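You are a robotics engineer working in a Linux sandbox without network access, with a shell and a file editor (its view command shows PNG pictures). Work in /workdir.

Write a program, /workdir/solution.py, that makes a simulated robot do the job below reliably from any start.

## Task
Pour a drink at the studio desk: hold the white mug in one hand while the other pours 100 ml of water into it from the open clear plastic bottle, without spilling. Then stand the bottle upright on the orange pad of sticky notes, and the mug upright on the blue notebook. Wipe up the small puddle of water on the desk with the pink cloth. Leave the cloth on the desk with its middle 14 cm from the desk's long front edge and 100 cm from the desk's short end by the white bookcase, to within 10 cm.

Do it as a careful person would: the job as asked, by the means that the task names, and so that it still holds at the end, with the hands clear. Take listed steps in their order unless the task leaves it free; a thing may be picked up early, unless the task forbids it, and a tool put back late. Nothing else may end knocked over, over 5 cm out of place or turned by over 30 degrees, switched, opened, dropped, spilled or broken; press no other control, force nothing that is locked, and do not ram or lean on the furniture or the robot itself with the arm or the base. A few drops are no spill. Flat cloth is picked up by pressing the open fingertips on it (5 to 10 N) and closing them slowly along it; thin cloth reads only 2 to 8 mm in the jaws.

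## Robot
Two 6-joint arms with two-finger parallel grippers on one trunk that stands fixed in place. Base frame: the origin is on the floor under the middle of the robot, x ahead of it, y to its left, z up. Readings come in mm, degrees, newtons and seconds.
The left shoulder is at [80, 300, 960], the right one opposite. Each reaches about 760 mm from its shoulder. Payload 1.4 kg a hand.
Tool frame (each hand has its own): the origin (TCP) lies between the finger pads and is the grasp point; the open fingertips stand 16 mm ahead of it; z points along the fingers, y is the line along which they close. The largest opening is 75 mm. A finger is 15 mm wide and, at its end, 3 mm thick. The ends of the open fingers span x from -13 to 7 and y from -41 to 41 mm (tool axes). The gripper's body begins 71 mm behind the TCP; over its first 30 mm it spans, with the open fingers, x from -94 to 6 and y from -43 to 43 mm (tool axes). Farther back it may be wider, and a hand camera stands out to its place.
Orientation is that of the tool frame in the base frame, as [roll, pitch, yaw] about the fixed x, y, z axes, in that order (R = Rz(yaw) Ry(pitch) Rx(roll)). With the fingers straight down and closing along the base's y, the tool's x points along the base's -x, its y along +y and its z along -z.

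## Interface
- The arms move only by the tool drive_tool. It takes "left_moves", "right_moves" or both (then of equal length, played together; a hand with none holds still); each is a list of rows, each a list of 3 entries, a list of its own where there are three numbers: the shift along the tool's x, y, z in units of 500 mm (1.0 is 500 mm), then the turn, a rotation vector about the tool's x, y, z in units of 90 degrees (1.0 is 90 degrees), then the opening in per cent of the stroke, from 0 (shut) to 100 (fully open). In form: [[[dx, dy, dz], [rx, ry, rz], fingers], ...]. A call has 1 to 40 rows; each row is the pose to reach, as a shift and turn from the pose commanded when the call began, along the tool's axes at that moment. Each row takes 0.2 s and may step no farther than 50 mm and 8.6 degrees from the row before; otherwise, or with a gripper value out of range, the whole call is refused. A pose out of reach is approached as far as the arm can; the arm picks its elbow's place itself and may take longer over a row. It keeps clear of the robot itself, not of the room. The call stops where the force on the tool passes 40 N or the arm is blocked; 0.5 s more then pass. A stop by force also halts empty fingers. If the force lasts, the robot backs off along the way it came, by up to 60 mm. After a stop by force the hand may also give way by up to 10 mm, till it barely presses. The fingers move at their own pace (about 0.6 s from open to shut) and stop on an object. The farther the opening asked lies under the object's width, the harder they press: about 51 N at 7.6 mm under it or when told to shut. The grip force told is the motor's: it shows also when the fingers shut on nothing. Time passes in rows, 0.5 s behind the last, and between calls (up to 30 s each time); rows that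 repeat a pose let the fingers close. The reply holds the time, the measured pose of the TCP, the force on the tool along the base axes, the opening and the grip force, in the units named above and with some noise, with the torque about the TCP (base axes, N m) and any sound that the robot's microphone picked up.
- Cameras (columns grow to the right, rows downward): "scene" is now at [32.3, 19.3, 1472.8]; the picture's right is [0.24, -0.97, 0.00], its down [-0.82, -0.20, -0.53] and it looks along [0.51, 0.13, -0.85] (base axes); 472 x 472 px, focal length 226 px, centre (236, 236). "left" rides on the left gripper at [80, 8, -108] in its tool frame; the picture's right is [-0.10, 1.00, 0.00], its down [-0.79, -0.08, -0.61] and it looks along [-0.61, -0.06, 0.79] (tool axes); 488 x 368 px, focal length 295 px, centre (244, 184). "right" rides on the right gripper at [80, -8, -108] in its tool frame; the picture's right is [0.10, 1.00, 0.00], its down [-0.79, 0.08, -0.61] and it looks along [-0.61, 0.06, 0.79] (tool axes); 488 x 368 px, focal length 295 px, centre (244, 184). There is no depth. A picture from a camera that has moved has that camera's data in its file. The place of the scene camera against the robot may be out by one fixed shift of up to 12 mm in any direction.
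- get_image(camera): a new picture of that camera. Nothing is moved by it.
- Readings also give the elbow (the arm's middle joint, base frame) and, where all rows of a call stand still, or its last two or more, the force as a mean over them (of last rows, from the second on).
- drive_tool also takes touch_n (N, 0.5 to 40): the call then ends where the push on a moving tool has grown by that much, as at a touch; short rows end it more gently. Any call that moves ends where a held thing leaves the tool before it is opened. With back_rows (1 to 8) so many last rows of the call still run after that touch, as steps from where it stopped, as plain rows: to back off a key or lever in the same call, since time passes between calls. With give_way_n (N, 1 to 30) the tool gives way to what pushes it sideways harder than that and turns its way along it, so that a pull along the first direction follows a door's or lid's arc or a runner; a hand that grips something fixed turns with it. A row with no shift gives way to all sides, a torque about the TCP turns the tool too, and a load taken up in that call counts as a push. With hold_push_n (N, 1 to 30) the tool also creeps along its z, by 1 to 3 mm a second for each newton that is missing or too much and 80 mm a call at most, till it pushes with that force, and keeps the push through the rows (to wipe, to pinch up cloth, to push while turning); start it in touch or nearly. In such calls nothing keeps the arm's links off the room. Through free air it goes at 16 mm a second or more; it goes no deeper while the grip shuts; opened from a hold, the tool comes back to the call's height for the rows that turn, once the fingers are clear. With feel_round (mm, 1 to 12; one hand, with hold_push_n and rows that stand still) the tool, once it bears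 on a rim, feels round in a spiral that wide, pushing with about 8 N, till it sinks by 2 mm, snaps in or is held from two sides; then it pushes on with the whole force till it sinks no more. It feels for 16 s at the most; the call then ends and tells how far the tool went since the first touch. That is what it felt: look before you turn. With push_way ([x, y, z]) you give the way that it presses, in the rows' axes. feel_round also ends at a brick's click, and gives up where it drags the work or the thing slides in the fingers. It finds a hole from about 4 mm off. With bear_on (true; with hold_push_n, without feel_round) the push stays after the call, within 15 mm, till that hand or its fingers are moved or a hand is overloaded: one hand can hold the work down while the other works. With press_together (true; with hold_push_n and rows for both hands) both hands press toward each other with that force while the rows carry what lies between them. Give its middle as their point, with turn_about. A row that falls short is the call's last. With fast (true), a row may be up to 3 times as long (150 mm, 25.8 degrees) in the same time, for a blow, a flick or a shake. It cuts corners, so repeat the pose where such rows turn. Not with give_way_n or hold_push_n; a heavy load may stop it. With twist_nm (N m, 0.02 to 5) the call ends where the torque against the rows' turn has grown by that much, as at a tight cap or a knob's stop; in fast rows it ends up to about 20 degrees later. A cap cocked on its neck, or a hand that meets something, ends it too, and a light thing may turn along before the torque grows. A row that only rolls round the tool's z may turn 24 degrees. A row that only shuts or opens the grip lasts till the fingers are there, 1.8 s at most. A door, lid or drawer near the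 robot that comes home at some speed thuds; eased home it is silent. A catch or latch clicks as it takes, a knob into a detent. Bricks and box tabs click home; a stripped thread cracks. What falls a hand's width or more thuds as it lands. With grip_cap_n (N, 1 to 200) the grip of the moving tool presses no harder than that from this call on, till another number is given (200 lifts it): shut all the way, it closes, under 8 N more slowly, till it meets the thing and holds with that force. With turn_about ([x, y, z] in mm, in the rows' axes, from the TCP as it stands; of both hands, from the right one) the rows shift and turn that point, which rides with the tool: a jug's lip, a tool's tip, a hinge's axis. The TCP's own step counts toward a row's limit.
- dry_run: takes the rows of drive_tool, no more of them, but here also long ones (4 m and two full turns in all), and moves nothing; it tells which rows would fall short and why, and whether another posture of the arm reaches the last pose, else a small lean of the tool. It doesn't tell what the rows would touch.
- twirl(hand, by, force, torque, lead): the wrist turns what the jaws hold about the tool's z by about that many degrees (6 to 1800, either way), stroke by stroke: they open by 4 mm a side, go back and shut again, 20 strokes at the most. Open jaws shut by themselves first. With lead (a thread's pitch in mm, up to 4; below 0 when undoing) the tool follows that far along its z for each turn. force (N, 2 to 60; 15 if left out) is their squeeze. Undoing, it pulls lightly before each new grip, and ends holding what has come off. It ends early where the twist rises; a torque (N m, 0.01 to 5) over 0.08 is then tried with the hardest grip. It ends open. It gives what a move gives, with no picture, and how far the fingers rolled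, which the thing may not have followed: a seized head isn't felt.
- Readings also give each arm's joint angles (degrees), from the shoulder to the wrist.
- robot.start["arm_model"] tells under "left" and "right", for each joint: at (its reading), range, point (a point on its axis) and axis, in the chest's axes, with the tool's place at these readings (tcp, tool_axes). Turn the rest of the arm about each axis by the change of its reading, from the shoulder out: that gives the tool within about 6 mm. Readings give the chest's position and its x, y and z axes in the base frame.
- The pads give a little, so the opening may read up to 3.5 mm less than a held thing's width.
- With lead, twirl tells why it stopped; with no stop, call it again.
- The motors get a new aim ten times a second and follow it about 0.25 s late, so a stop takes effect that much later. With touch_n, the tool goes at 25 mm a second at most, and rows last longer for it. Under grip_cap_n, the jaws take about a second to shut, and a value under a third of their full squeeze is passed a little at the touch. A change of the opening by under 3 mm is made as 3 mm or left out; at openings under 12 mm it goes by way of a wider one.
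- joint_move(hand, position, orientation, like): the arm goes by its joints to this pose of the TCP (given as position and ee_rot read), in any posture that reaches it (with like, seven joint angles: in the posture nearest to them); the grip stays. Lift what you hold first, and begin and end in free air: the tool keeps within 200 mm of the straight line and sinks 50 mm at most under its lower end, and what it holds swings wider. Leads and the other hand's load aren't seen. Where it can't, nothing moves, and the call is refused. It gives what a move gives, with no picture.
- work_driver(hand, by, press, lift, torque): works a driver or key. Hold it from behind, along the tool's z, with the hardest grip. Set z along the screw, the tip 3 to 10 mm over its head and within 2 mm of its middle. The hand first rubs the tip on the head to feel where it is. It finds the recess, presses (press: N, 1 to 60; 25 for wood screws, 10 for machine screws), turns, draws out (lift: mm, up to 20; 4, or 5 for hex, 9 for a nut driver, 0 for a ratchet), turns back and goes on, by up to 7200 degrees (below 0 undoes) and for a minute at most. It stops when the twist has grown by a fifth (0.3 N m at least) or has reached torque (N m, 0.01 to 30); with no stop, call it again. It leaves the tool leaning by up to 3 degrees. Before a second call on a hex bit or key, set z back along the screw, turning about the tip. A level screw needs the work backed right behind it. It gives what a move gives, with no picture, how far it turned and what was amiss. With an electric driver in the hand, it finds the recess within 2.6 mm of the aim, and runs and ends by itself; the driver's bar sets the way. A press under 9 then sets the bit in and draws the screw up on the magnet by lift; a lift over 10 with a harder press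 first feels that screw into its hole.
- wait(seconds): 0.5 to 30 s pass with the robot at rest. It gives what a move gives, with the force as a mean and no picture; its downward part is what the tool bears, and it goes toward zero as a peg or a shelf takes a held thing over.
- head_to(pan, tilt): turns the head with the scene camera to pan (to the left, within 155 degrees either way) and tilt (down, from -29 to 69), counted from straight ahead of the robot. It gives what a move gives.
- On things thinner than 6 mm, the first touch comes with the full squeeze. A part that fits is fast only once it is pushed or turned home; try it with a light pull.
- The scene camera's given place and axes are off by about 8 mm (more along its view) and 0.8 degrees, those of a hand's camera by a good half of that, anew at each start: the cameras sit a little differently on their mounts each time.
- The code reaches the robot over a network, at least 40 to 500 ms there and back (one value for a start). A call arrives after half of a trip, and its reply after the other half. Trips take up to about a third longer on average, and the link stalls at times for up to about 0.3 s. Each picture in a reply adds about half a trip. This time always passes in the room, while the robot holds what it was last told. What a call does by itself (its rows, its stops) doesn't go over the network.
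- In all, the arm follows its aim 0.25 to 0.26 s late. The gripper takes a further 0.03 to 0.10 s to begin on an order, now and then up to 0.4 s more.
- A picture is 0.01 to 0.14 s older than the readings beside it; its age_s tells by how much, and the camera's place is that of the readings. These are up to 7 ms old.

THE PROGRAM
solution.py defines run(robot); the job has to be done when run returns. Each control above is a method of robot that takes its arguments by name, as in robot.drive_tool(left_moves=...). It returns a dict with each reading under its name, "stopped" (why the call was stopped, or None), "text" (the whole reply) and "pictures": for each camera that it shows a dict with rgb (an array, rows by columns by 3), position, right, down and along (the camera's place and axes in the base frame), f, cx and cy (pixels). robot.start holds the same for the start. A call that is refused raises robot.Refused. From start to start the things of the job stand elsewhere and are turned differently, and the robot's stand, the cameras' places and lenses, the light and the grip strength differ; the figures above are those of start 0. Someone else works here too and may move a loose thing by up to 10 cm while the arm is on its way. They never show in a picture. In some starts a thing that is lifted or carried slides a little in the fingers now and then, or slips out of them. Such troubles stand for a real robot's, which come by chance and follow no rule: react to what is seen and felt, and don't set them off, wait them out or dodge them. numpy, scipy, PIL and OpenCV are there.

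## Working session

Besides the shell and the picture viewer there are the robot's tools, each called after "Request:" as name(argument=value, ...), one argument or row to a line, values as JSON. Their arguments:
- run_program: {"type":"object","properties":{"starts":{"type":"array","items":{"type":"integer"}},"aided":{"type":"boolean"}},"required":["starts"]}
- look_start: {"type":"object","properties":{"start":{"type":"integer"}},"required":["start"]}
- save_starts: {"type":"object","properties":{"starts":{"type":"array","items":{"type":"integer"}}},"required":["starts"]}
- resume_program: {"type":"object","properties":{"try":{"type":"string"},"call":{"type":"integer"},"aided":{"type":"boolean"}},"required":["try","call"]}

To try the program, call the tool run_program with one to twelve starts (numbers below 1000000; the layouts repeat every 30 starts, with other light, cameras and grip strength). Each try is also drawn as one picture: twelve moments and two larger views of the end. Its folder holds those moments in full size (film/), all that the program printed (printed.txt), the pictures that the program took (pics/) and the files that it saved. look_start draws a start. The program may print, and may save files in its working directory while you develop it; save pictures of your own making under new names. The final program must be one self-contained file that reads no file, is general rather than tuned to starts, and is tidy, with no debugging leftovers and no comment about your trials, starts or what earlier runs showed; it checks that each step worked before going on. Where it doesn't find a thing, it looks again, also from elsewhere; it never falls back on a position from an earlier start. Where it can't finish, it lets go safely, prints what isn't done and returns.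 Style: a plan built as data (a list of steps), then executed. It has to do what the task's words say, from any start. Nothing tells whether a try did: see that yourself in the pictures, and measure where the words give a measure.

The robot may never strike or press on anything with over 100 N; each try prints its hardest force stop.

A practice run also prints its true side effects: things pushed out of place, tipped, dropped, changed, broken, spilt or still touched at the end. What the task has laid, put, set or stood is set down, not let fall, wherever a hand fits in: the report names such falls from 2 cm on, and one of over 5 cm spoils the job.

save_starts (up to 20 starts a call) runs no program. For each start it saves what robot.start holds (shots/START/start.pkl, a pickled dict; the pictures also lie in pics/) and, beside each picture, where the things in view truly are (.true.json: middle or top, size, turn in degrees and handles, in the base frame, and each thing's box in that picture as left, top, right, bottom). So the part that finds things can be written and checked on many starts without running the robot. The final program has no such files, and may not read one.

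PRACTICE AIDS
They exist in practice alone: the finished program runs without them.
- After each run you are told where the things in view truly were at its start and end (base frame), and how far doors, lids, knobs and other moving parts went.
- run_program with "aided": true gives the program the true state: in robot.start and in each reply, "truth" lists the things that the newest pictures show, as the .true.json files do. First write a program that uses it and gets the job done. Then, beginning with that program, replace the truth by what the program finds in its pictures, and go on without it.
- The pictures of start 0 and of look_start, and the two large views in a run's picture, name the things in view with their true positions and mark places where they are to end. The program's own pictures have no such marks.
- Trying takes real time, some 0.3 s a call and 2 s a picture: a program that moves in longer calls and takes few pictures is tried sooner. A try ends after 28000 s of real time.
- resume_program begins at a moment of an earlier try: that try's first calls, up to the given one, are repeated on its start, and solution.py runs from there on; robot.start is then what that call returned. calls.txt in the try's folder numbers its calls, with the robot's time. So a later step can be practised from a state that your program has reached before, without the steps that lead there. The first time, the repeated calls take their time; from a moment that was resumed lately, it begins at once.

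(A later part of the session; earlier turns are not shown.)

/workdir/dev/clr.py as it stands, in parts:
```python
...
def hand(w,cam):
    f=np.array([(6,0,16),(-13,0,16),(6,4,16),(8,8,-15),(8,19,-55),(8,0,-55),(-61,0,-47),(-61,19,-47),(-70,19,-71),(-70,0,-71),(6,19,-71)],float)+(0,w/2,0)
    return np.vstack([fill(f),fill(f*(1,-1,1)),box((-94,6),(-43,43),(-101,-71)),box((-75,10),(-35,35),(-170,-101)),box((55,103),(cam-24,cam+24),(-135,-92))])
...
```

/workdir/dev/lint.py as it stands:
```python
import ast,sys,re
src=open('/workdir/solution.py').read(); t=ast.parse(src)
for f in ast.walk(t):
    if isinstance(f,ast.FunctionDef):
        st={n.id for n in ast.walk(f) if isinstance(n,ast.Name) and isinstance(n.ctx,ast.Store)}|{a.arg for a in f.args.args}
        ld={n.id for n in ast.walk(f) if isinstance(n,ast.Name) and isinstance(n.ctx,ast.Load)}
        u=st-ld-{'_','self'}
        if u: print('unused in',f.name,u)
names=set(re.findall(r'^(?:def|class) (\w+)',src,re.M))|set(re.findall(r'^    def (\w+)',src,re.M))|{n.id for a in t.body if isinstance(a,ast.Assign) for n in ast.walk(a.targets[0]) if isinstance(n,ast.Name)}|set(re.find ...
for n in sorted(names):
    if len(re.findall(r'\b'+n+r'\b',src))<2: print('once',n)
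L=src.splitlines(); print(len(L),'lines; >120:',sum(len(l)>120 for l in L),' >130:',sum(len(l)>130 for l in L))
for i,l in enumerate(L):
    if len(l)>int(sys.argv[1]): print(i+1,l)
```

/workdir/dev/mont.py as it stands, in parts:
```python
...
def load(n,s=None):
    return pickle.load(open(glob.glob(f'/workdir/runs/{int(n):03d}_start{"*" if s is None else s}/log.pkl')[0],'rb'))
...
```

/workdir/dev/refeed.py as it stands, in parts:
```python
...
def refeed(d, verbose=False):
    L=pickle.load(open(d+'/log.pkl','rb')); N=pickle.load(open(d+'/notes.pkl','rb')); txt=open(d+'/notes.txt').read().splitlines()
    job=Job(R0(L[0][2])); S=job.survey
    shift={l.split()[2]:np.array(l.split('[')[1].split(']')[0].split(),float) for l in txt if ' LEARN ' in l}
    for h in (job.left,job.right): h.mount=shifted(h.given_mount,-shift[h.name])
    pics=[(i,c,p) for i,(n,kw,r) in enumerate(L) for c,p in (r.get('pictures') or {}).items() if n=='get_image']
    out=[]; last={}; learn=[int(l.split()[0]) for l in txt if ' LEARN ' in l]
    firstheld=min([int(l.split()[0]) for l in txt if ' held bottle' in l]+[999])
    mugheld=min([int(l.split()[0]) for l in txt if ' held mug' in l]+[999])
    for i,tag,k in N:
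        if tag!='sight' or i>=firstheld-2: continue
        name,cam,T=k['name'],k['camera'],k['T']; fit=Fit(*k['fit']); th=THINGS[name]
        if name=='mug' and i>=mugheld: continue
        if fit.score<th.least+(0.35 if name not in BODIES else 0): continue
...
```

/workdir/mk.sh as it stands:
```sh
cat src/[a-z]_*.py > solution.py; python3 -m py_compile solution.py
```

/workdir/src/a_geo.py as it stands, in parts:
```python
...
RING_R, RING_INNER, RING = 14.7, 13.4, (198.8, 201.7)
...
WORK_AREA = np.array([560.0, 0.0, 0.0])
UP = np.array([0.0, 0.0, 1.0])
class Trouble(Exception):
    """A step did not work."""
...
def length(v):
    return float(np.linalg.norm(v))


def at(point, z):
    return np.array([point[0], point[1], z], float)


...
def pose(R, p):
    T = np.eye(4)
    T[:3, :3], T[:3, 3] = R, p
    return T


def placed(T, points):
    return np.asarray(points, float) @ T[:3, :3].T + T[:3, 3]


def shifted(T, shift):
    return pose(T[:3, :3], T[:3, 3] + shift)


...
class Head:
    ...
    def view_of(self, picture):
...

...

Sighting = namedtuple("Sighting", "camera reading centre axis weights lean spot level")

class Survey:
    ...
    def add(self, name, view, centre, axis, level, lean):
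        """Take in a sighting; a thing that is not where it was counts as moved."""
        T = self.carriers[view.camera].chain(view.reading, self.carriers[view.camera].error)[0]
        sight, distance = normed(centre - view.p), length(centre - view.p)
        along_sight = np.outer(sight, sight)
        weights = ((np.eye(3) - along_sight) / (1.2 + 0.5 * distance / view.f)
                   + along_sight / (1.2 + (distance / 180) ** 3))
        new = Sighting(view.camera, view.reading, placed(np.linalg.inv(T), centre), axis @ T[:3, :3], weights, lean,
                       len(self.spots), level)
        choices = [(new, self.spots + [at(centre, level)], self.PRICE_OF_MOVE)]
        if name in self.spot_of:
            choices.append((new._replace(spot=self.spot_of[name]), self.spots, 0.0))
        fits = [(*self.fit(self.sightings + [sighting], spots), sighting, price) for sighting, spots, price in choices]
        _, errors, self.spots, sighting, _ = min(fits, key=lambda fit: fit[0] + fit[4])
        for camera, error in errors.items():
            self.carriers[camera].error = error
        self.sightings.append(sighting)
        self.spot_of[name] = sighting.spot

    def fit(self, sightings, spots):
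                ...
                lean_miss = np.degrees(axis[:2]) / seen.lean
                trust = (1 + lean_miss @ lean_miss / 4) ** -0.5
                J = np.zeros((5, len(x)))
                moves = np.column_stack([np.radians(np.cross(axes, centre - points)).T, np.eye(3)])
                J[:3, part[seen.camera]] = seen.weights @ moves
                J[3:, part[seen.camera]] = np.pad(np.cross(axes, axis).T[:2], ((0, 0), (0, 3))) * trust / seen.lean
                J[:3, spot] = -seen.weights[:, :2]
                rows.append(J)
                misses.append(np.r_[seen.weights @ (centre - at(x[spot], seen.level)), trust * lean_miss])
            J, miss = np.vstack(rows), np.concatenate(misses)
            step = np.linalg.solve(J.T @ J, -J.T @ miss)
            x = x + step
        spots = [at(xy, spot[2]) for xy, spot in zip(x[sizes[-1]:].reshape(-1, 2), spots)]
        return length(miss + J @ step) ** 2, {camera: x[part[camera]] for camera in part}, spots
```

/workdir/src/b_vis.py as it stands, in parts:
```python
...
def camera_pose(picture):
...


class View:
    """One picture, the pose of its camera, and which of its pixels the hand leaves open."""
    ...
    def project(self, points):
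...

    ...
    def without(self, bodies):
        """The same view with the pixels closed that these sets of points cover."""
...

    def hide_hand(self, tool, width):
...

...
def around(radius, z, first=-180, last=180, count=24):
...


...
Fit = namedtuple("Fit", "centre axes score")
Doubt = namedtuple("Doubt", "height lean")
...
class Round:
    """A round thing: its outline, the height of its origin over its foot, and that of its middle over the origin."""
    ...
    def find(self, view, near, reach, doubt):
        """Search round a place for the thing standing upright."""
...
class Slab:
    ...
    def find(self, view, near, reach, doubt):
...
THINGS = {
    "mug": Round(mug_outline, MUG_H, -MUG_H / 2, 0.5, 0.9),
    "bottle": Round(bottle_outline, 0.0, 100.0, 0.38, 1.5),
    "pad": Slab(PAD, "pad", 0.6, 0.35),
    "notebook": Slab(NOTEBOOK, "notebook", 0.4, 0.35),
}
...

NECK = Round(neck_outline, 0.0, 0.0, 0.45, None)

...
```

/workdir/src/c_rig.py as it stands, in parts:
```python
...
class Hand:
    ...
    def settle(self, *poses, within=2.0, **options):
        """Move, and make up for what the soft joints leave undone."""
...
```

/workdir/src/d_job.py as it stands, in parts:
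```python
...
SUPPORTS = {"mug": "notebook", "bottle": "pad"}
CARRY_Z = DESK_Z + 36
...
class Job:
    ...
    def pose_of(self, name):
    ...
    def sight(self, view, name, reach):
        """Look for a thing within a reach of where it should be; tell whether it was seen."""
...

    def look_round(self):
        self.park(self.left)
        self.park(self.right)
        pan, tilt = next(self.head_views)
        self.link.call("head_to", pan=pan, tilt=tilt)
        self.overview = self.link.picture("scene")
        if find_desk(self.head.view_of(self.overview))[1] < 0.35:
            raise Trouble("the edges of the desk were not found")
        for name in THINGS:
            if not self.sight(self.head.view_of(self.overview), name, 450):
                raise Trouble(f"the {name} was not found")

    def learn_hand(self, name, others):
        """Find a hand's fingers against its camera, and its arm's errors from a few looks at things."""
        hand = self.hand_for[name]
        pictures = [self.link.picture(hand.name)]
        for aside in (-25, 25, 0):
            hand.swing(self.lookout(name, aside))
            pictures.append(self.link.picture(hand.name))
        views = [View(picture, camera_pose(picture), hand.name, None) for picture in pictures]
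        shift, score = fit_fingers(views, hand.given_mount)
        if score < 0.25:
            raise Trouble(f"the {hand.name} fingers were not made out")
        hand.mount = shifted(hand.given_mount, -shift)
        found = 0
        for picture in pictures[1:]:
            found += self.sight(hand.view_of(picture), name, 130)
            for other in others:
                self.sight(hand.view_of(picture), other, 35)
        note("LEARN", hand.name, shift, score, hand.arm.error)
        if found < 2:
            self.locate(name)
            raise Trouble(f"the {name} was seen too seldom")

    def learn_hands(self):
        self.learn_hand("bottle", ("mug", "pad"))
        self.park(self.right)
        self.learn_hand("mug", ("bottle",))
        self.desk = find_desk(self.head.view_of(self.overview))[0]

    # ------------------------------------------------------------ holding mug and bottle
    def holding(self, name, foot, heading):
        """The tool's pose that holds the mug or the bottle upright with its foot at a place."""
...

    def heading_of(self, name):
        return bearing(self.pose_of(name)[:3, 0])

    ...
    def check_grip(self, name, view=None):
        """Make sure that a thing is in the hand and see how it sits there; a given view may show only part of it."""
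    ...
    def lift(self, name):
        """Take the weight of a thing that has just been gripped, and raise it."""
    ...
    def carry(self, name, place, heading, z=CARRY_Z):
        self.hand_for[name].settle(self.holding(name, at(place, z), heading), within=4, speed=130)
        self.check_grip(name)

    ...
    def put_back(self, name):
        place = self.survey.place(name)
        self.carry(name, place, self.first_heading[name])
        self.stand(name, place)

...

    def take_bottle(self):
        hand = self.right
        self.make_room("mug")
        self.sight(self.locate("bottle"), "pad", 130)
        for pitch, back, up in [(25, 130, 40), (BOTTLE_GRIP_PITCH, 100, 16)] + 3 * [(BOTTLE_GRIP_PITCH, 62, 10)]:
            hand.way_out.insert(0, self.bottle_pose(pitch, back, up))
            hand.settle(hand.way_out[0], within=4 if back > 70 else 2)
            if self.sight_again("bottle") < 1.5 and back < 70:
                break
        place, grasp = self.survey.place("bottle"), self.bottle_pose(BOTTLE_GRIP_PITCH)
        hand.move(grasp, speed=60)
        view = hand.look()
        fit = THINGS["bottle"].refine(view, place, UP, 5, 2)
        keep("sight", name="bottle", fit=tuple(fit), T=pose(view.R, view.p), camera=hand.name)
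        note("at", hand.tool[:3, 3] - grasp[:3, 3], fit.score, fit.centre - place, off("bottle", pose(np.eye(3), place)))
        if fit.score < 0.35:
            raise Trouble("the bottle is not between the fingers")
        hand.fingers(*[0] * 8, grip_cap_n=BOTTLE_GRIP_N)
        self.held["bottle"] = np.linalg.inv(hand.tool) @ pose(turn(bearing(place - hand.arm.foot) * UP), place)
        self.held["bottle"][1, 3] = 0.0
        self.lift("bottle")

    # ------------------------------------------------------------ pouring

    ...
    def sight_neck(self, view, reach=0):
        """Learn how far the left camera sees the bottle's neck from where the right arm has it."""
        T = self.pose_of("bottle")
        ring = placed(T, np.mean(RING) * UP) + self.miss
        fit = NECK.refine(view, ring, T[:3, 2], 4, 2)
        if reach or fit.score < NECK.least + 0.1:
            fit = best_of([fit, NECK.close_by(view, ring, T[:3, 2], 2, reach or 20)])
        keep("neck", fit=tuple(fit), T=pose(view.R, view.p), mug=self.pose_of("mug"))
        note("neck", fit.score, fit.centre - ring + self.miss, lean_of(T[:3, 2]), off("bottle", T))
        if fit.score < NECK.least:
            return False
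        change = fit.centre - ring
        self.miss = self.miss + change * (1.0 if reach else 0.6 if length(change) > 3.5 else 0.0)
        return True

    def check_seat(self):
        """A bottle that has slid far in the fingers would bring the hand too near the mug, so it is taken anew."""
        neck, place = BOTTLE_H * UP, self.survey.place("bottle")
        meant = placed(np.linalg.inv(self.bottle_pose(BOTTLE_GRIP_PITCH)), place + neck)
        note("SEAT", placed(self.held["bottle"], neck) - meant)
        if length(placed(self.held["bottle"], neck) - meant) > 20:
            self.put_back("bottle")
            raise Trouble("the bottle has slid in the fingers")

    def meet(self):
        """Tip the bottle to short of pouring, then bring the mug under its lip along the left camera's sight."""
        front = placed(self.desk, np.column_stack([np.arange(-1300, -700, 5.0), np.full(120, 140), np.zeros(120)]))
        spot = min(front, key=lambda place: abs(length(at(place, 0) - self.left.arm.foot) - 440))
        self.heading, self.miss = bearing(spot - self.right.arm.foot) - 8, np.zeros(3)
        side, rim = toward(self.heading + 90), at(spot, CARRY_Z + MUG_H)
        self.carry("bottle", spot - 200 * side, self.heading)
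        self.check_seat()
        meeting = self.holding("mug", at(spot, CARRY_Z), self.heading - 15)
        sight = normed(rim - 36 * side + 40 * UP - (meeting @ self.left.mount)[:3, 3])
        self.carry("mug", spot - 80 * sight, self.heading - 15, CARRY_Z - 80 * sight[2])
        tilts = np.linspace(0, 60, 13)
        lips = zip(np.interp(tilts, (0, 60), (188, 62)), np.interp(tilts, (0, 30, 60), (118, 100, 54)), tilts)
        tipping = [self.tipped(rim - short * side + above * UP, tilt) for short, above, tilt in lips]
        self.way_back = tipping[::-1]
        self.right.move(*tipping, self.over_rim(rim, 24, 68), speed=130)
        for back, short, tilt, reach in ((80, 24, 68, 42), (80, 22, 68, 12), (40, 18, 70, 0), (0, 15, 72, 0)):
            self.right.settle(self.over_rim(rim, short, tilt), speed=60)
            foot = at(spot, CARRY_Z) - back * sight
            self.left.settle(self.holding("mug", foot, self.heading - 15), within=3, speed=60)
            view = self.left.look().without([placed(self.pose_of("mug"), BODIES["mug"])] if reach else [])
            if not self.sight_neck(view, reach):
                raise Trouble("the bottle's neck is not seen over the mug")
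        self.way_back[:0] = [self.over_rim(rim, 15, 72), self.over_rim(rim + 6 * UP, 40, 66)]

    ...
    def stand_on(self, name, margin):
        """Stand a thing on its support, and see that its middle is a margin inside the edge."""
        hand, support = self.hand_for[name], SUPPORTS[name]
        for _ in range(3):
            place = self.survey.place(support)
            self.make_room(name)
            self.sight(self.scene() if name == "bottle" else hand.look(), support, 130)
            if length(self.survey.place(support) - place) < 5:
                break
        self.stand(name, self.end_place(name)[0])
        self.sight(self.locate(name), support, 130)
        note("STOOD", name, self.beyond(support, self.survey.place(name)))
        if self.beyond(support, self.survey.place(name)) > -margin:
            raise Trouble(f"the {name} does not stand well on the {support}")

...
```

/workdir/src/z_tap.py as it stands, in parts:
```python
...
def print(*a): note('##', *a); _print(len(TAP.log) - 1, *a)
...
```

View /workdir/v/m.png

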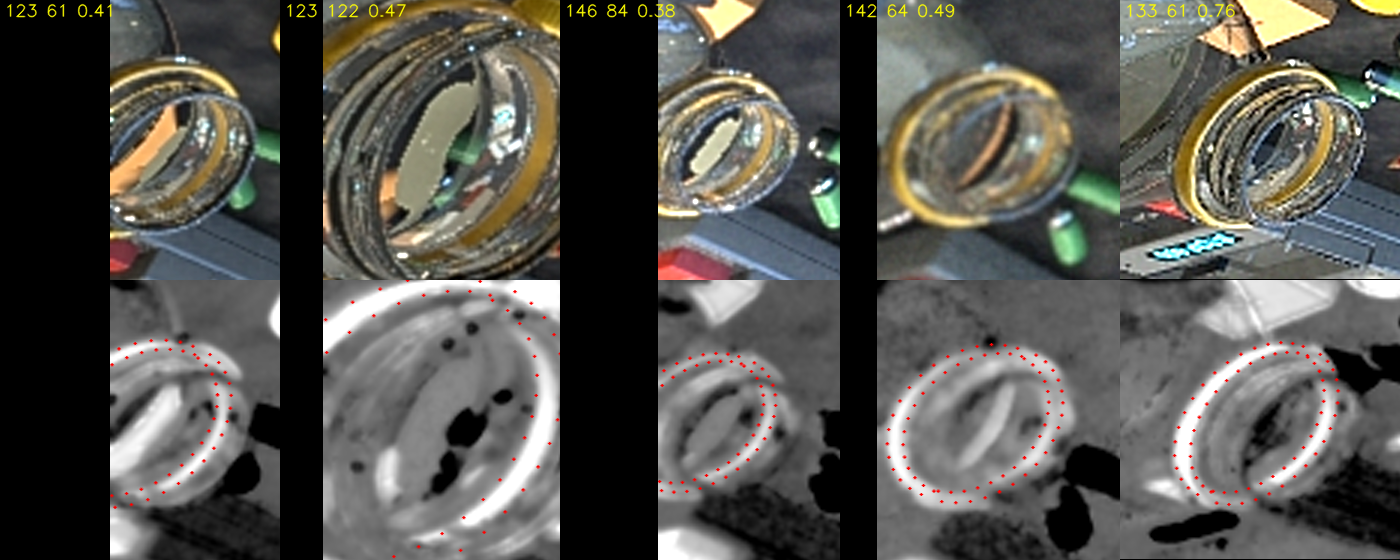

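```bash
cd /workdir && cat > /tmp/a.py <<'E'
exec(open('/workdir/dev/u.py').read())
import os
ds=[os.path.dirname(d) for d in sorted(glob.glob('/workdir/runs/0*/notes.pkl')) if int(d.split('/')[-2][:3]) in (16,17,24,25)]
for d in ds:
    L=pickle.load(open(d+'/log.pkl','rb')); N=[n for n in pickle.load(open(d+'/notes.pkl','rb')) if n[1]=='neck']
    txt=open(d+'/notes.txt').read().splitlines()
    st=[j for j,n in enumerate(N) if any(int(l.split()[0])==n[0] and ' POUR ' in l for l in txt)][0]-4
    o=[]
    for i,_,k in [N[st+j] for j in (0,1,2,3,4)]+N[-1:]:
        v=View(L[i][2]['pictures']['left'],k['T'],'left',None); fit=Fit(*k['fit']); u=v.project(around(RING_R,0)[0]@fit.axes.T+fit.centre)
        o.append(f"{u[:,0].min():4.0f},{u[:,1].min():3.0f}-{u[:,1].max():3.0f} {fit.score:.2f}|")
    print(d[-8:],f'f{v.f:.0f}',*o,[l.split('[')[1].split(']')[0] for l in txt if 'LEARN left' in l][-1])
E
python3 /tmp/a.py; cat dev/clr.py | head -30
```

```text
_start21 f295   38,266-315 0.65|   30,276-329 0.69|   41,262-325 0.68|   35,253-336 0.70|   39,254-337 0.71|   51,248-331 0.70| 0.7 3.1 1.5
6_start3 f295    7,269-320 0.66|   14,276-329 0.68|    6,269-338 0.70|    4,256-347 0.68|    4,255-346 0.65|   14,250-337 0.77|  7.8 -0.2 -0.9
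6_start7 f295   41,265-313 0.65|   51,266-315 0.68|   61,255-313 0.72|   58,247-324 0.76|   60,240-317 0.76|   62,238-312 0.77| -4.3  3.4  8.2
6_start8 f295   11,268-319 0.63|   15,268-321 0.65|   19,262-328 0.67|    8,252-339 0.68|   17,249-336 0.69|   25,244-328 0.74| 5.  0.3 1.7
_start18 f295  -12,293-349 0.49|  -14,298-358 0.51|   -9,288-354 0.54|  -22,270-370 0.51|  -30,282-384 0.56|   -5,267-362 0.70|  5.4 -6.1 -8.5
_start22 f295   28,258-305 0.71|   22,266-320 0.74|   29,264-327 0.74|   29,242-322 0.72|   18,249-332 0.73|   39,237-318 0.74|  4.5 -2.7 -1.9
_start23 f295   28,213-256 0.62|   30,214-260 0.64|   37,200-256 0.65|   32,201-275 0.71|   32,194-268 0.70|   41,183-254 0.75|  9.4 -2.   3.3
_start25 f295   39,255-300 0.68|   37,256-303 0.67|   35,241-299 0.69|   31,244-319 0.74|   37,242-317 0.73|   45,227-301 0.68|  1.6 -1.8  8.3
_start26 f295   17,271-321 0.69|   20,279-332 0.70|   31,266-331 0.73|   25,260-347 0.75|   24,258-346 0.74|   30,248-332 0.76|  2.3  0.5 -0.2
7_start4 f295   19,257-304 0.61|   20,263-314 0.64|   15,250-314 0.66|    1,245-330 0.63|    3,257-344 0.66|   31,245-326 0.74|  3.9 -2.5 -0.9
7_start6 f295   24,260-310 0.72|   19,264-319 0.73|   23,266-332 0.70|   30,251-337 0.76|   28,246-334 0.75|   44,239-324 0.75|  4.7 -0.  -5.1
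7_start9 f295   -5,281-337 0.52|    3,283-341 0.62|   -2,278-352 0.61|  -16,266-369 0.55|  -15,274-375 0.56|    7,257-354 0.73|  9.2  0.2 -5. 
start110 f295   28,252-302 0.70|   18,270-323 0.69|   30,259-324 0.71|   26,249-336 0.73|   25,247-335 0.75|   37,240-327 0.72|  4.8  2.1 -3.7
start123 f295  -19,284-340 0.47|  -22,291-351 0.47|  -11,284-354 0.53|  -23,281-381 0.56|  -29,262-362 0.48|   -8,256-355 0.70| 11.8  0.7 -9.5
start125 f295   35,268-316 0.60|   32,278-331 0.64|   33,271-334 0.64|   37,256-340 0.67|   36,252-336 0.67|   49,243-325 0.67| -0.1  5.  -2. 
start128 f295    3,278-331 0.64|   11,281-336 0.65|   10,273-340 0.64|   11,260-351 0.71|   11,259-350 0.70|   17,253-340 0.73|  5.  -2.1 -1.1
start129 f295   18,257-309 0.67|   22,266-319 0.67|   28,261-326 0.68|   29,246-333 0.68|   17,251-339 0.70|   22,241-328 0.72|  8.5  3.3 -1.2
start131 f295    9,276-328 0.60|   16,283-339 0.61|   18,274-341 0.62|   11,262-352 0.66|    8,261-352 0.67|   25,249-339 0.69|  3.4  0.7 -4.3
start133 f295   24,296-348 0.76|   22,307-363 0.77|   27,301-370 0.72|   29,282-374 0.72|   21,286-380 0.71|   36,263-351 0.75|  5.   0.6 -0.1
start140 f295   42,260-306 0.63|   38,260-310 0.67|   41,249-312 0.70|   32,243-325 0.73|   33,248-331 0.71|   47,236-315 0.75| 2.8 2.2 7. 
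start142 f295    4,253-304 0.49|   13,268-319 0.54|   15,262-328 0.58|    7,245-329 0.61|    8,245-330 0.60|   21,239-324 0.64|  5.7  0.9 -0.7
start143 f295   -6,280-332 0.50|  -10,296-357 0.52|   -6,282-358 0.58|  -10,265-367 0.57|   -8,263-364 0.58|   -0,258-357 0.66|   9.8   0.6 -12.4
start145 f295   39,262-308 0.73|   37,265-314 0.74|   45,258-319 0.73|   41,250-327 0.78|   45,245-321 0.72|   51,235-311 0.73| -0.1 -1.2  1.4
start146 f295  -10,287-331 0.47|   -7,290-346 0.50|   -8,284-357 0.52|  -12,278-364 0.53|  -10,256-343 0.54|    5,261-351 0.64|  5.2 -8.2 -2.8
start149 f295   20,289-342 0.72|   24,298-353 0.73|   27,288-356 0.71|   31,277-366 0.75|   29,281-370 0.74|   30,271-359 0.76|  3.1 -1.2  3.2
exec(open('/workdir/dev/u.py').read())
from scipy.spatial import cKDTree, ConvexHull
rng=np.random.default_rng(0)
def fill(P,n=2500):
    P=np.array(P,float); H=ConvexHull(P); tri=P[H.simplices]; a=np.linalg.norm(np.cross(tri[:,1]-tri[:,0],tri[:,2]-tri[:,0]),axis=1)
    k=rng.choice(len(tri),n,p=a/a.sum()); w=rng.dirichlet([.6,.6,.6],n); return np.vstack([P,(tri[k]*w[:,:,None]).sum(1)])
def box(x,y,z): return fill([(a,b,c) for a in x for b in y for c in z])
def hand(w,cam):
    f=np.array([(6,0,16),(-13,0,16),(6,4,16),(8,8,-15),(8,19,-55),(8,0,-55),(-61,0,-47),(-61,19,-47),(-70,19,-71),(-70,0,-71),(6,19,-71)],float)+(0,w/2,0)
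    return np.vstack([fill(f),fill(f*(1,-1,1)),box((-94,6),(-43,43),(-101,-71)),box((-75,10),(-35,35),(-170,-101)),box((55,103),(cam-24,cam+24),(-135,-92))])
LH,RH=hand(7,8),hand(59,-8)
mug=np.vstack([around(39,z,count=120)[0] for z in range(-40,1,4)])
def handle(ways): return np.vstack([np.outer([1]*1,r*toward(w)+z*UP) for w in ways for r,z in ((44,-9),(52,-10),(60,-13),(67,-19),(72,-25),(77,-45))])
bottle=np.vstack([around(r,z,count=40)[0] for z,r in zip(np.arange(140,214,3.),np.interp(np.arange(140,214,3.),(150,165,180,192,196,213),(32,28,20,14,16.5,13.7)))])
def study(spin=18,mh=-15,short=13,above=26,fore=0,deep=0,slide=0,pitch=10,tilts=(72,85,100)):
    out=[]
    R0=pointing(0,pitch); held=np.linalg.inv(pose(R0,(108+slide)*UP+(4+deep)*R0[:,2]))
    Lt=pose(pointing(mh),pointing(mh)@RIM_GRIP); Lp=placed(Lt,LH)
    for t in tilts:
        ab=above+np.interp(t,(66,72,85),(10,5,0)); R=turn([-t,0,0])@turn([0,0,spin]); lip=np.array([fore,-short,ab])
        B=pose(R,lip-R@(BOTTLE_H*UP+12*toward(90-spin))); Rp=placed(B@np.linalg.inv(held),RH); Bp=placed(B,bottle)
        d=lambda A,B_:round(cKDTree(A).query(B_)[0].min())
        out.append((d(Rp,Lp),d(Rp,mug),d(Rp,handle(range(0,360,4))),d(Bp,Lp),d(Bp,np.vstack([mug,handle(range(0,360,4))]))))
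    return out
if __name__=='__main__':
  print('hands, hand-mug, hand-handle, bottle-left, bottle-mug')
  for kw in ({},dict(deep=8,slide=8),dict(above=32),dict(spin=25),dict(spin=30),dict(spin=25,mh=-30),dict(spin=25,mh=0),dict(spin=25,above=30,short=15),dict(spin=25,above=30,short=15,fore=-5),dict(spin=25,above=30,short=15,pitch=6),dict(spin=25,above=30,short=15,deep=8,slide=8)):
    print(kw,study(**kw))
```

```bash
cd /workdir && python3 - <<'E'
def sub(f,*pairs):
    s=open(f).read()
    for a,b in pairs:
        assert s.count(a)==1,(f,a,s.count(a))
        s=s.replace(a,b)
    open(f,'w').write(s)
sub('src/a_geo.py',
('"camera reading centre axis weights lean spot level"','"camera reading centre axis weights lean spot"'),
('''weights, lean,
                       len(self.spots), level)''','''weights, lean,
                       len(self.spots))'''),
('''            choices.append((new._replace(spot=self.spot_of[name]), self.spots, 0.0))
''','''            spots = [at(spot, level) if k == self.spot_of[name] else spot for k, spot in enumerate(self.spots)]
            choices.append((new._replace(spot=self.spot_of[name]), spots, 0.0))
'''),
('at(x[spot], seen.level)), trust','at(x[spot], spots[seen.spot][2])), trust'))
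sub('src/b_vis.py',('NECK = Round(neck_outline, 0.0, 0.0, 0.45, None)','NECK = Round(neck_outline, 0.0, 0.0, 0.36, None)'))
sub('src/d_job.py',
('if reach or fit.score < NECK.least + 0.1:','if reach or fit.score < NECK.least + 0.2:'),
('''    def look_round(self):
''','''    def look_round(self):
        """The bottle may hide the pad from the head; the right camera finds it then."""
'''),
('''            if not self.sight(self.head.view_of(self.overview), name, 450):''','''            if not self.sight(self.head.view_of(self.overview), name, 450) and name != "pad":'''),
('''self.sight(hand.view_of(picture), other, 35)''','''self.sight(hand.view_of(picture), other, 35 if other in self.survey.spot_of else 400)'''),
('''        self.learn_hand("bottle", ("mug", "pad"))
''','''        self.learn_hand("bottle", ("mug", "pad"))
        if "pad" not in self.axes:
            self.look_round()
            raise Trouble("the pad was not found")
'''),
('''    def heading_of(self, name):
''','''    def foot_of(self, name):
        return placed(self.pose_of(name), -THINGS[name].origin * UP)

    def heading_of(self, name):
'''),
('''        self.hand_for[name].settle(self.holding(name, at(place, z), heading), within=4, speed=130)
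''','''        hand, low = self.hand_for[name], CARRY_Z - self.foot_of(name)[2]
        rise = [shifted(hand.tool, low * UP)] if low > 10 else []
        hand.settle(*rise, self.holding(name, at(place, z), heading), within=4, speed=130)
'''),
('''        self.carry(name, place, self.first_heading[name])
''','''        if length((self.foot_of(name) - place)[:2]) > 40:
            self.carry(name, place, self.first_heading[name])
'''),
('''        self.lift("bottle")
''','''        self.lift("bottle")
        self.check_seat()
'''),
('''        hand, support = self.hand_for[name], SUPPORTS[name]
''','''        hand, support = self.hand_for[name], SUPPORTS[name]
        self.check_grip(name)
'''))
s=open('src/d_job.py').read()
a=s.index('    def check_seat(self):'); b=s.index('    def meet(self):')
blk=s[a:b]; s=s[:a]+s[b:]
s=s.replace('    def take_bottle(self):',blk+'    def take_bottle(self):')
open('src/d_job.py','w').write(s)
E
sh mk.sh; python3 dev/lint.py 120 | tail -1
cat > dev/padfar.py <<'E'
exec(open('/workdir/dev/u.py').read())
import os
from multiprocessing import Pool
def one(d):
    L=pickle.load(open(d+'/log.pkl','rb')); N=[n for n in pickle.load(open(d+'/notes.pkl','rb')) if n[1]=='sight' and n[2]['name']=='pad']
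    th=THINGS['pad']; out=[]
    R=[n for n in N if n[2]['camera']=='right'][:3]; i=R[0][0]
    pics=[r['pictures']['right'] for n,kw,r in L[:i+1] if n=='get_image' and 'right' in r['pictures']][-3:]
    S=[n for n in N if n[2]['camera']=='scene'][0]
    pad=max((Fit(*n[2]['fit']) for n in R),key=lambda f:f.score).centre
    for p,n,cam in [(L[S[0]][2]['pictures']['scene'],S,'scene')]+[(p,n,'right') for p,n in zip(pics,R)]:
        v=View(p,n[2]['T'],cam,None)
        if cam=='right':
            mount=np.linalg.inv(pose(Rot.from_euler('xyz',L[0][2]['right_ee_rot'],degrees=True).as_matrix(),L[0][2]['right_position']))@camera_pose(L[0][2]['pictures']['right'])
            v.hide_hand(n[2]['T']@np.linalg.inv(mount),75)
        near=at(WORK_AREA,760); db=Doubt(2,1) if cam=='scene' else Doubt(6,3); reach=450 if cam=='scene' else 400
        f=th.find(v,near,reach,db); g=th.find(v.without([around(75,0)[0]+pad]),near,reach,db)
        out.append(f"{f.score:.2f}@{length((f.centre-pad)[:2]):<3.0f} f{g.score:.2f}|")
    return d[-8:],out
if __name__=='__main__':
    ds=[os.path.dirname(d) for d in sorted(glob.glob('/workdir/runs/0*/notes.pkl')) if int(d.split('/')[-2][:3]) in (16,17,24,25)]
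    with Pool(os.cpu_count()) as P:
        for d,o in P.imap(one,ds): print(d,*o)
E
time OMP_NUM_THREADS=1 python3 dev/padfar.py
```

```text
1661         pickle.dump(TAP.log, open('log.pkl', 'wb')); pickle.dump(TAP.notes, open('notes.pkl', 'wb')); open('notes.txt', 'w').write('\n'.join(TAP.lines) + '\n')
_start21 0.87@16  f0.12| 0.84@5   f0.12| 0.91@3   f0.00| 0.96@1   f-0.00|
6_start3 0.87@17  f0.22| 0.76@6   f0.15| 0.83@0   f0.00| 0.77@4   f0.00|
6_start7 0.87@7   f0.14| 0.64@3   f0.19| 0.16@543 f0.16| 0.00@229 f0.00|
6_start8 0.59@6   f0.12| 0.63@3   f0.17| 1.05@0   f0.23| 1.03@4   f0.32|
_start18 0.95@16  f0.20| 0.91@4   f0.13| 0.99@0   f0.00| 0.97@2   f-0.00|
_start22 0.86@32  f0.27| 0.90@8   f0.22| 0.93@1   f-0.00| 0.91@2   f-0.00|
_start23 0.75@9   f0.34| 0.59@48  f0.17| 0.69@6   f0.17| 0.77@12  f0.35|
_start25 0.87@15  f0.17| 0.89@13  f0.13| 0.93@3   f0.13| 0.97@0   f0.11|
_start26 0.89@15  f0.21| 0.90@5   f0.15| 0.76@3   f0.12| 0.93@0   f0.00|
7_start4 0.93@11  f0.13| 0.87@7   f0.00| 0.88@0   f0.00| 0.84@2   f0.00|
7_start6 0.96@5   f0.23| 0.83@3   f0.14| 0.77@5   f0.13| 0.97@0   f0.13|
7_start9 0.83@11  f0.17| 0.77@7   f0.22| 1.03@0   f0.21| 0.93@1   f0.24|
start110 0.88@9   f0.20| 0.88@0   f0.15| 0.85@5   f0.13| 0.82@8   f0.11|
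start123 0.86@9   f0.18| 0.77@8   f0.11| 0.77@1   f0.00| 0.78@4   f0.00|
start125 0.94@9   f0.18| 0.85@13  f0.14| 0.74@2   f0.32| 0.84@1   f0.11|
start128 0.68@15  f0.19| 0.58@9   f0.30| 0.87@0   f0.24| 0.83@3   f0.28|
start129 0.80@15  f0.19| 0.83@5   f0.34| 0.98@0   f0.27| 0.90@1   f0.41|
start131 0.76@12  f0.29| 0.94@9   f0.16| 0.97@2   f0.12| 1.02@0   f0.12|
start133 0.81@8   f0.30| 0.30@52  f0.21| 0.91@0   f0.29| 0.62@9   f0.24|
start140 0.92@29  f0.26| 0.91@15  f0.18| 0.86@6   f0.14| 0.92@0   f0.11|
start142 0.79@9   f0.22| 0.85@4   f0.00| 0.92@0   f0.00| 0.88@2   f-0.00|
start143 0.77@21  f0.35| 0.48@32  f0.13| 0.88@4   f0.13| 0.86@14  f0.23|
start145 0.85@11  f0.14| 0.90@7   f0.28| 1.06@1   f0.29| 1.07@1   f0.30|
start146 0.82@15  f0.24| 0.84@2   f0.21| 0.81@3   f0.16| 0.87@1   f0.13|
start149 0.58@22  f0.19| 0.14@227 f0.14| 0.93@1   f0.22| 0.61@5   f-0.00|
real	0m40.068s
user	1m10.937s
sys	0m5.289s
```

Request:
run_program(
  starts=[146,123,149],
  aided=false,
)

```text
start 146: the program ran to its end; ended at 366 s after 236 calls; force stops 0; side effects: none; picture: runs/026_start146/film.png
truly, at the start (base frame, mm): mug middle [376.0, 82.0, 797.0], turned 53.0 degrees; water bottle middle [598.0, 77.0, 856.0], turned -148.0 degrees; sticky notes middle [695.0, -98.0, 755.0], turned 146.0 degrees; blue notebook middle [303.0, 234.0, 758.0], turned -42.0 degrees; pink microfibre cloth middle [481.0, 629.0, 756.0], its own corners [[393.0, 558.0, 752.0], [403.0, 554.0, 754.0], [404.0, 554.0, 757.0], [399.0, 569.0, 763.0]], 28% lying open; desk side leaf top [750.0, -198.0, 750.0], turned -45.0 degrees; notebook cover middle [303.0, 234.0, 767.0], turned to -0.0 degrees (shut 0.0, open 178.0); ratchet screwdriver middle [259.0, 434.0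, 768.0], turned -123.0 degrees; knob controller middle [199.0, 654.0, 832.0], turned -46.0 degrees; battery charger middle [735.0, 127.0, 765.0], turned -45.0 degrees; charger switch middle [723.0, 83.0, 775.0], slid to 0.0 (shut 0.0, open 10.0); controller stand middle [207.0, 656.0, 820.0], turned -45.0 degrees; marker pen middle [792.0, 297.0, 759.0], turned 43.0 degrees; lid middle [693.0, 28.0, 756.0], turned -45.0 degrees
truly, at the end (base frame, mm): mug middle [298.0, 257.0, 815.0], turned 100.0 degrees; water bottle middle [696.0, -95.0, 866.0], turned -166.0 degrees; sticky notes middle [695.0, -98.0, 755.0], turned 146.0 degrees; blue notebook middle [303.0, 234.0, 758.0], turned -42.0 degrees; pink microfibre cloth middle [456.0, 80.0, 768.0], its own corners [[365.0, 35.0, 761.0], [373.0, 32.0, 764.0], [372.0, 32.0, 768.0], [371.0, 60.0, 780.0]], 18% lying open; desk side leaf top [750.0, -198.0, 750.0], turned -45.0 degrees; ratchet screwdriver middle [259.0, 434.0, 768.0], turned -123.0 degrees; bit case lid middle [255.0, 516.0, 763.0], turned to -0.0 degrees (shut 0.0, open 150.0); bit case middle [255.0, 516.0, 756.0], turned -72.0 degrees; notebook cover middle [303.0, 234.0, 767.0], turned to -0.0 degrees (shut 0.0, open 178.0); controller cord middle [421.0, 715.0, 778.0]
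truly, parts that move: notebook cover turns from 0 (shut) to 178 (open) degrees: -0 at the start, -0 to -0 on the way, -0 at the end; charger switch slides from 0 (shut) to 10 (open) mm: 0 at the start, 0 to 0 on the way, 0 at the end; bit case lid turns from 0 (shut) to 150 (open) degrees: -0 at the start, -0 to -0 on the way, -0 at the end; fourth encoder knob turns from -140 (shut) to 140 (open) degrees: -0 at the start, -0 to -0 on the way, -0 at the end; eighth encoder knob turns from -140 (shut) to 140 (open) degrees: -0 at the start, -0 to -0 on the way, -0 at the end; twelfth encoder knob turns from -140 (shut) to 140 (open) degrees: -0 at the start, -0 to -0 on the way, -0 at the end; third encoder knob turns from -140 (shut) to 140 (open) degrees: -0 at the start, -0 to -0 on the way, -0 at the end; seventh encoder knob turns from -140 (shut) to 140 (open) degrees: -0 at the start, -0 to -0 on the way, -0 at the end
236 Done; the mug holds about 97 ml.

start 123: the program ran to its end; ended at 336 s after 209 calls; force stops 0; side effects: none; picture: runs/026_start123/film.png
truly, at the start (base frame, mm): mug middle [518.0, 124.0, 797.0], turned 171.0 degrees; water bottle middle [627.0, -76.0, 856.0], turned 28.0 degrees; sticky notes middle [812.0, -173.0, 755.0], turned 68.0 degrees; blue notebook middle [346.0, 205.0, 758.0], turned -45.0 degrees; pink microfibre cloth middle [516.0, 594.0, 756.0], its own corners [[428.0, 523.0, 752.0], [438.0, 519.0, 754.0], [440.0, 519.0, 757.0], [434.0, 533.0, 763.0]], 28% lying open; desk side leaf top [785.0, -233.0, 750.0], turned -45.0 degrees; notebook cover middle [346.0, 205.0, 767.0], turned to -0.0 degrees (shut 0.0, open 178.0); ratchet screwdriver middle [295.0, 398.0, 768.0], turned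 -123.0 degrees; bit case lid middle [290.0, 481.0, 763.0], turned to -0.0 degrees (shut 0.0, open 150.0); bit case middle [290.0, 481.0, 756.0], turned -72.0 degrees; knob controller middle [234.0, 618.0, 832.0], turned -46.0 degrees; controller stand middle [242.0, 621.0, 820.0], turned -45.0 degrees; battery charger middle [771.0, 92.0, 765.0], turned -45.0 degrees
truly, at the end (base frame, mm): mug middle [331.0, 205.0, 815.0], turned 175.0 degrees; water bottle middle [806.0, -173.0, 866.0], turned 16.0 degrees; sticky notes middle [812.0, -173.0, 755.0], turned 68.0 degrees; blue notebook middle [346.0, 205.0, 758.0], turned -45.0 degrees; pink microfibre cloth middle [485.0, 56.0, 766.0], its own corners [[395.0, 18.0, 751.0], [404.0, 12.0, 754.0], [405.0, 9.0, 755.0], [403.0, 27.0, 764.0]], 18% lying open; desk side leaf top [785.0, -233.0, 750.0], turned -45.0 degrees; controller plug middle [308.0, 596.0, 856.0], turned 44.0 degrees; twelfth encoder knob middle [245.0, 577.0, 842.0], turned to -0.0 degrees (shut -140.0, open 140.0); sixteenth encoder knob middle [229.0, 562.0, 828.0], turned to -0.0 degrees (shut -140.0, open 140.0); ratchet screwdriver middle [295.0, 398.0, 768.0], turned -123.0 degrees; bit case lid middle [290.0, 481.0, 763.0], turned to -0.0 degrees (shut 0.0, open 150.0); bit case middle [290.0, 481.0, 756.0], turned -72.0 degrees; knob controller middle [234.0, 618.0, 832.0], turned -46.0 degrees; controller stand middle [242.0, 621.0, 820.0], turned -45.0 degrees; spare lead plug middle [435.0, 578.0, 753.0], turned 61.0 degrees; notebook cover middle [346.0, 205.0, 767.0], turned to -0.0 degrees (shut 0.0, open 178.0)
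truly, parts that move: notebook cover turns from 0 (shut) to 178 (open) degrees: -0 at the start, -0 to -0 on the way, -0 at the end; bit case lid turns from 0 (shut) to 150 (open) degrees: -0 at the start, -0 to -0 on the way, -0 at the end; backslash key slides from 0 (shut) to 1 (open) mm: -0 at the start, -0 to -0 on the way, -0 at the end; right key slides from 0 (shut) to 1 (open) mm: -0 at the start, -0 to -0 on the way, -0 at the end; delete key slides from 0 (shut) to 1 (open) mm: -0 at the start, -0 to -0 on the way, -0 at the end; charger switch slides from 0 (shut) to 10 (open) mm: 0 at the start, 0 to 0 on the way, 0 at the end; fourth encoder knob turns from -140 (shut) to 140 (open) degrees: -0 at the start, -0 to -0 on the way, -0 at the end; eighth encoder knob turns from -140 (shut) to 140 (open) degrees: -0 at the start, -0 to -0 on the way, -0 at the end
209 Done; the mug holds about 97 ml.

start 149: the program ran to its end; ended at 341 s after 211 calls; force stops 0; side effects: none; picture: runs/026_start149/film.png
truly, at the start (base frame, mm): mug middle [517.0, 69.0, 797.0], turned 3.0 degrees; water bottle middle [581.0, -98.0, 856.0], turned 133.0 degrees; sticky notes middle [705.0, -121.0, 755.0], turned -11.0 degrees; blue notebook middle [312.0, 219.0, 758.0], turned -116.0 degrees; pink microfibre cloth middle [481.0, 629.0, 756.0], its own corners [[393.0, 558.0, 752.0], [403.0, 554.0, 754.0], [404.0, 554.0, 757.0], [399.0, 569.0, 763.0]], 28% lying open; desk side leaf top [750.0, -198.0, 750.0], turned -45.0 degrees; notebook cover middle [312.0, 218.0, 767.0], turned to -0.0 degrees (shut 0.0, open 178.0); ratchet screwdriver middle [259.0, 434.0, 768.0], turned -123.0 degrees; battery charger middle [735.0, 127.0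, 765.0], turned -45.0 degrees; knob controller middle [199.0, 654.0, 832.0], turned -46.0 degrees; controller stand middle [207.0, 656.0, 820.0], turned -45.0 degrees; marker pen middle [792.0, 297.0, 759.0], turned 43.0 degrees; lid middle [693.0, 28.0, 756.0], turned -45.0 degrees
truly, at the end (base frame, mm): mug middle [309.0, 204.0, 815.0], turned -98.0 degrees; water bottle middle [698.0, -124.0, 866.0], turned 127.0 degrees; sticky notes middle [705.0, -121.0, 755.0], turned -11.0 degrees; blue notebook middle [312.0, 219.0, 758.0], turned -116.0 degrees; pink microfibre cloth middle [493.0, 76.0, 767.0], its own corners [[434.0, 65.0, 751.0], [398.0, 46.0, 751.0], [398.0, 40.0, 752.0], [400.0, 59.0, 755.0]], 20% lying open; desk side leaf top [750.0, -198.0, 750.0], turned -45.0 degrees; ratchet screwdriver middle [259.0, 434.0, 768.0], turned -123.0 degrees; bit case lid middle [255.0, 516.0, 763.0], turned to -0.0 degrees (shut 0.0, open 150.0); bit case middle [255.0, 516.0, 756.0], turned -72.0 degrees; notebook cover middle [312.0, 218.0, 767.0], turned to -0.0 degrees (shut 0.0, open 178.0); controller cord middle [421.0, 715.0, 778.0]
truly, parts that move: notebook cover turns from 0 (shut) to 178 (open) degrees: -0 at the start, -0 to -0 on the way, -0 at the end; bit case lid turns from 0 (shut) to 150 (open) degrees: -0 at the start, -0 to -0 on the way, -0 at the end; charger switch slides from 0 (shut) to 10 (open) mm: 0 at the start, 0 to 0 on the way, 0 at the end; tape record key slides from 0 (shut) to 4 (open) mm: -0 at the start, -0 to -0 on the way, -0 at the end; tape play key slides from 0 (shut) to 4 (open) mm: -0 at the start, -0 to -0 on the way, -0 at the end; tape rewind key slides from 0 (shut) to 4 (open) mm: -0 at the start,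 -0 to -0 on the way, -0 at the end; sixteenth encoder knob turns from -140 (shut) to 140 (open) degrees: -0 at the start, -0 to -0 on the way, -0 at the end; twelfth encoder knob turns from -140 (shut) to 140 (open) degrees: -0 at the start, -0 to -0 on the way, -0 at the end
211 Done; the mug holds about 99 ml.
```

```bash
cd /workdir && sed -n 66,76p runs/025_start146/calls.txt; cat > dev/resume.py <<'E'
# python3 dev/resume.py RUNDIR CALL -> solution.py that rebuilds its state from the log, then goes on live
import sys,glob
src=''.join(open(f).read() for f in sorted(glob.glob('/workdir/src/[a-z]_*.py')))
src+=f'''
class Replay:
    def __init__(s, robot):
        s.rb = robot; s.L = pickle.load(open("/workdir/runs/{sys.argv[1]}/log.pkl", "rb"))[:{sys.argv[2]} + 1]; s.start = s.L[0][2]; s.i = 0; s.Refused = robot.Refused
    def __getattr__(s, name):
        def f(**kw):
            s.i += 1
            if s.i < len(s.L):
                assert s.L[s.i][0] == name, (s.i, name, s.L[s.i][0])
                return s.L[s.i][2]
            return getattr(s.rb, name)(**kw)
        return f
_run2 = run
def run(robot): _run2(Replay(robot))
'''
open('/workdir/solution.py','w').write(src)
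E
python3 dev/resume.py 025_start146 72 && mkdir -p /tmp/w && cd /tmp/w && python3 - <<'E'
import sys; sys.path.insert(0,'/workdir')
import solution
class R:
    class Refused(Exception): pass
    def __getattr__(s,n): raise SystemExit('live '+n)
try: solution.run(R())
except SystemExit as e: print(e)
E
tail -3 /tmp/w/notes.txt
```

```text
66 129.7 s drive_tool
67 129.8 s get_image
68 133.0 s drive_tool
69 133.2 s get_image
70 137.2 s drive_tool
71 138.1 s drive_tool
72 139.0 s drive_tool
73 139.2 s get_image
74 142.4 s drive_tool
75 143.3 s drive_tool
76 143.5 s get_image
49 pour 100 ml into the mug: the right arm stopped: stopped in row 10 (right hand): the held thing left the tool; the commanded pose is now the measured one
live get_image
65 bottle right 0.69 [-0.2  0.3  0.5] [591.3  76.7] 
67 at [ 1.6 -0.5  1.5] 0.5 [5.7 1.6 1.3] 
69 held bottle 0.46 [105.4   1.1  19.3] 1.84 59.7 
```

Request:
resume_program(
  try="025_start146",
  call=72,
  aided=true,
)

```text
start 146: the program ran to its end; ended at 459 s after 204 calls; force stops 0; side effects: none; picture: runs/027_start146/film.png
truly, at the start (base frame, mm): mug middle [376.0, 82.0, 797.0], turned 53.0 degrees; water bottle middle [598.0, 77.0, 856.0], turned -148.0 degrees; sticky notes middle [695.0, -98.0, 755.0], turned 146.0 degrees; blue notebook middle [303.0, 234.0, 758.0], turned -42.0 degrees; pink microfibre cloth middle [481.0, 629.0, 756.0], its own corners [[393.0, 558.0, 752.0], [403.0, 554.0, 754.0], [404.0, 554.0, 757.0], [399.0, 569.0, 763.0]], 28% lying open; desk side leaf top [750.0, -198.0, 750.0], turned -45.0 degrees; notebook cover middle [303.0, 234.0, 767.0], turned to -0.0 degrees (shut 0.0, open 178.0); ratchet screwdriver middle [259.0, 434.0, 768.0],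 turned -123.0 degrees; knob controller middle [199.0, 654.0, 832.0], turned -46.0 degrees; battery charger middle [735.0, 127.0, 765.0], turned -45.0 degrees; charger switch middle [723.0, 83.0, 775.0], slid to 0.0 (shut 0.0, open 10.0); controller stand middle [207.0, 656.0, 820.0], turned -45.0 degrees; marker pen middle [792.0, 297.0, 759.0], turned 43.0 degrees; lid middle [693.0, 28.0, 756.0], turned -45.0 degrees
truly, at the end (base frame, mm): mug middle [299.0, 253.0, 815.0], turned 99.0 degrees; water bottle middle [695.0, -96.0, 866.0], turned -174.0 degrees; sticky notes middle [695.0, -98.0, 755.0], turned 146.0 degrees; blue notebook middle [303.0, 234.0, 758.0], turned -42.0 degrees; pink microfibre cloth middle [450.0, 96.0, 766.0], its own corners [[354.0, 70.0, 751.0], [362.0, 59.0, 752.0], [363.0, 57.0, 755.0], [365.0, 75.0, 765.0]], 19% lying open; desk side leaf top [750.0, -198.0, 750.0], turned -45.0 degrees; ratchet screwdriver middle [259.0, 434.0, 768.0], turned -123.0 degrees; bit case lid middle [255.0, 516.0, 763.0], turned to -0.0 degrees (shut 0.0, open 150.0); bit case middle [255.0, 516.0, 756.0], turned -72.0 degrees; notebook cover middle [303.0, 234.0, 767.0], turned to -0.0 degrees (shut 0.0, open 178.0); controller cord middle [421.0, 715.0, 778.0]
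truly, parts that move: notebook cover turns from 0 (shut) to 178 (open) degrees: -0 at the start, -0 to -0 on the way, -0 at the end; charger switch slides from 0 (shut) to 10 (open) mm: 0 at the start, 0 to 0 on the way, 0 at the end; highest c key turns from 0 (shut) to 3 (open) degrees: -0 at the start, -0 to -0 on the way, -0 at the end; high a sharp key turns from 0 (shut) to 3 (open) degrees: -0 at the start, -0 to -0 on the way, -0 at the end; high b key turns from 0 (shut) to 3 (open) degrees: -0 at the start, -0 to -0 on the way, -0 at the end; high g sharp key turns from 0 (shut) to 3 (open) degrees: -0 at the start, -0 to -0 on the way, -0 at the end; tape record key slides from 0 (shut) to 4 (open) mm: -0 at the start, -0 to -0 on the way, -0 at the end; tape play key slides from 0 (shut) to 4 (open) mm: -0 at the start, -0 to -0 on the way, -0 at the end
49 pour 100 ml into the mug: the right arm stopped: stopped in row 10 (right hand): the held thing left the tool; the commanded pose is now the measured one
82 pour 100 ml into the mug: the bottle has slid in the fingers
276 Done; the mug holds about 100 ml.
```

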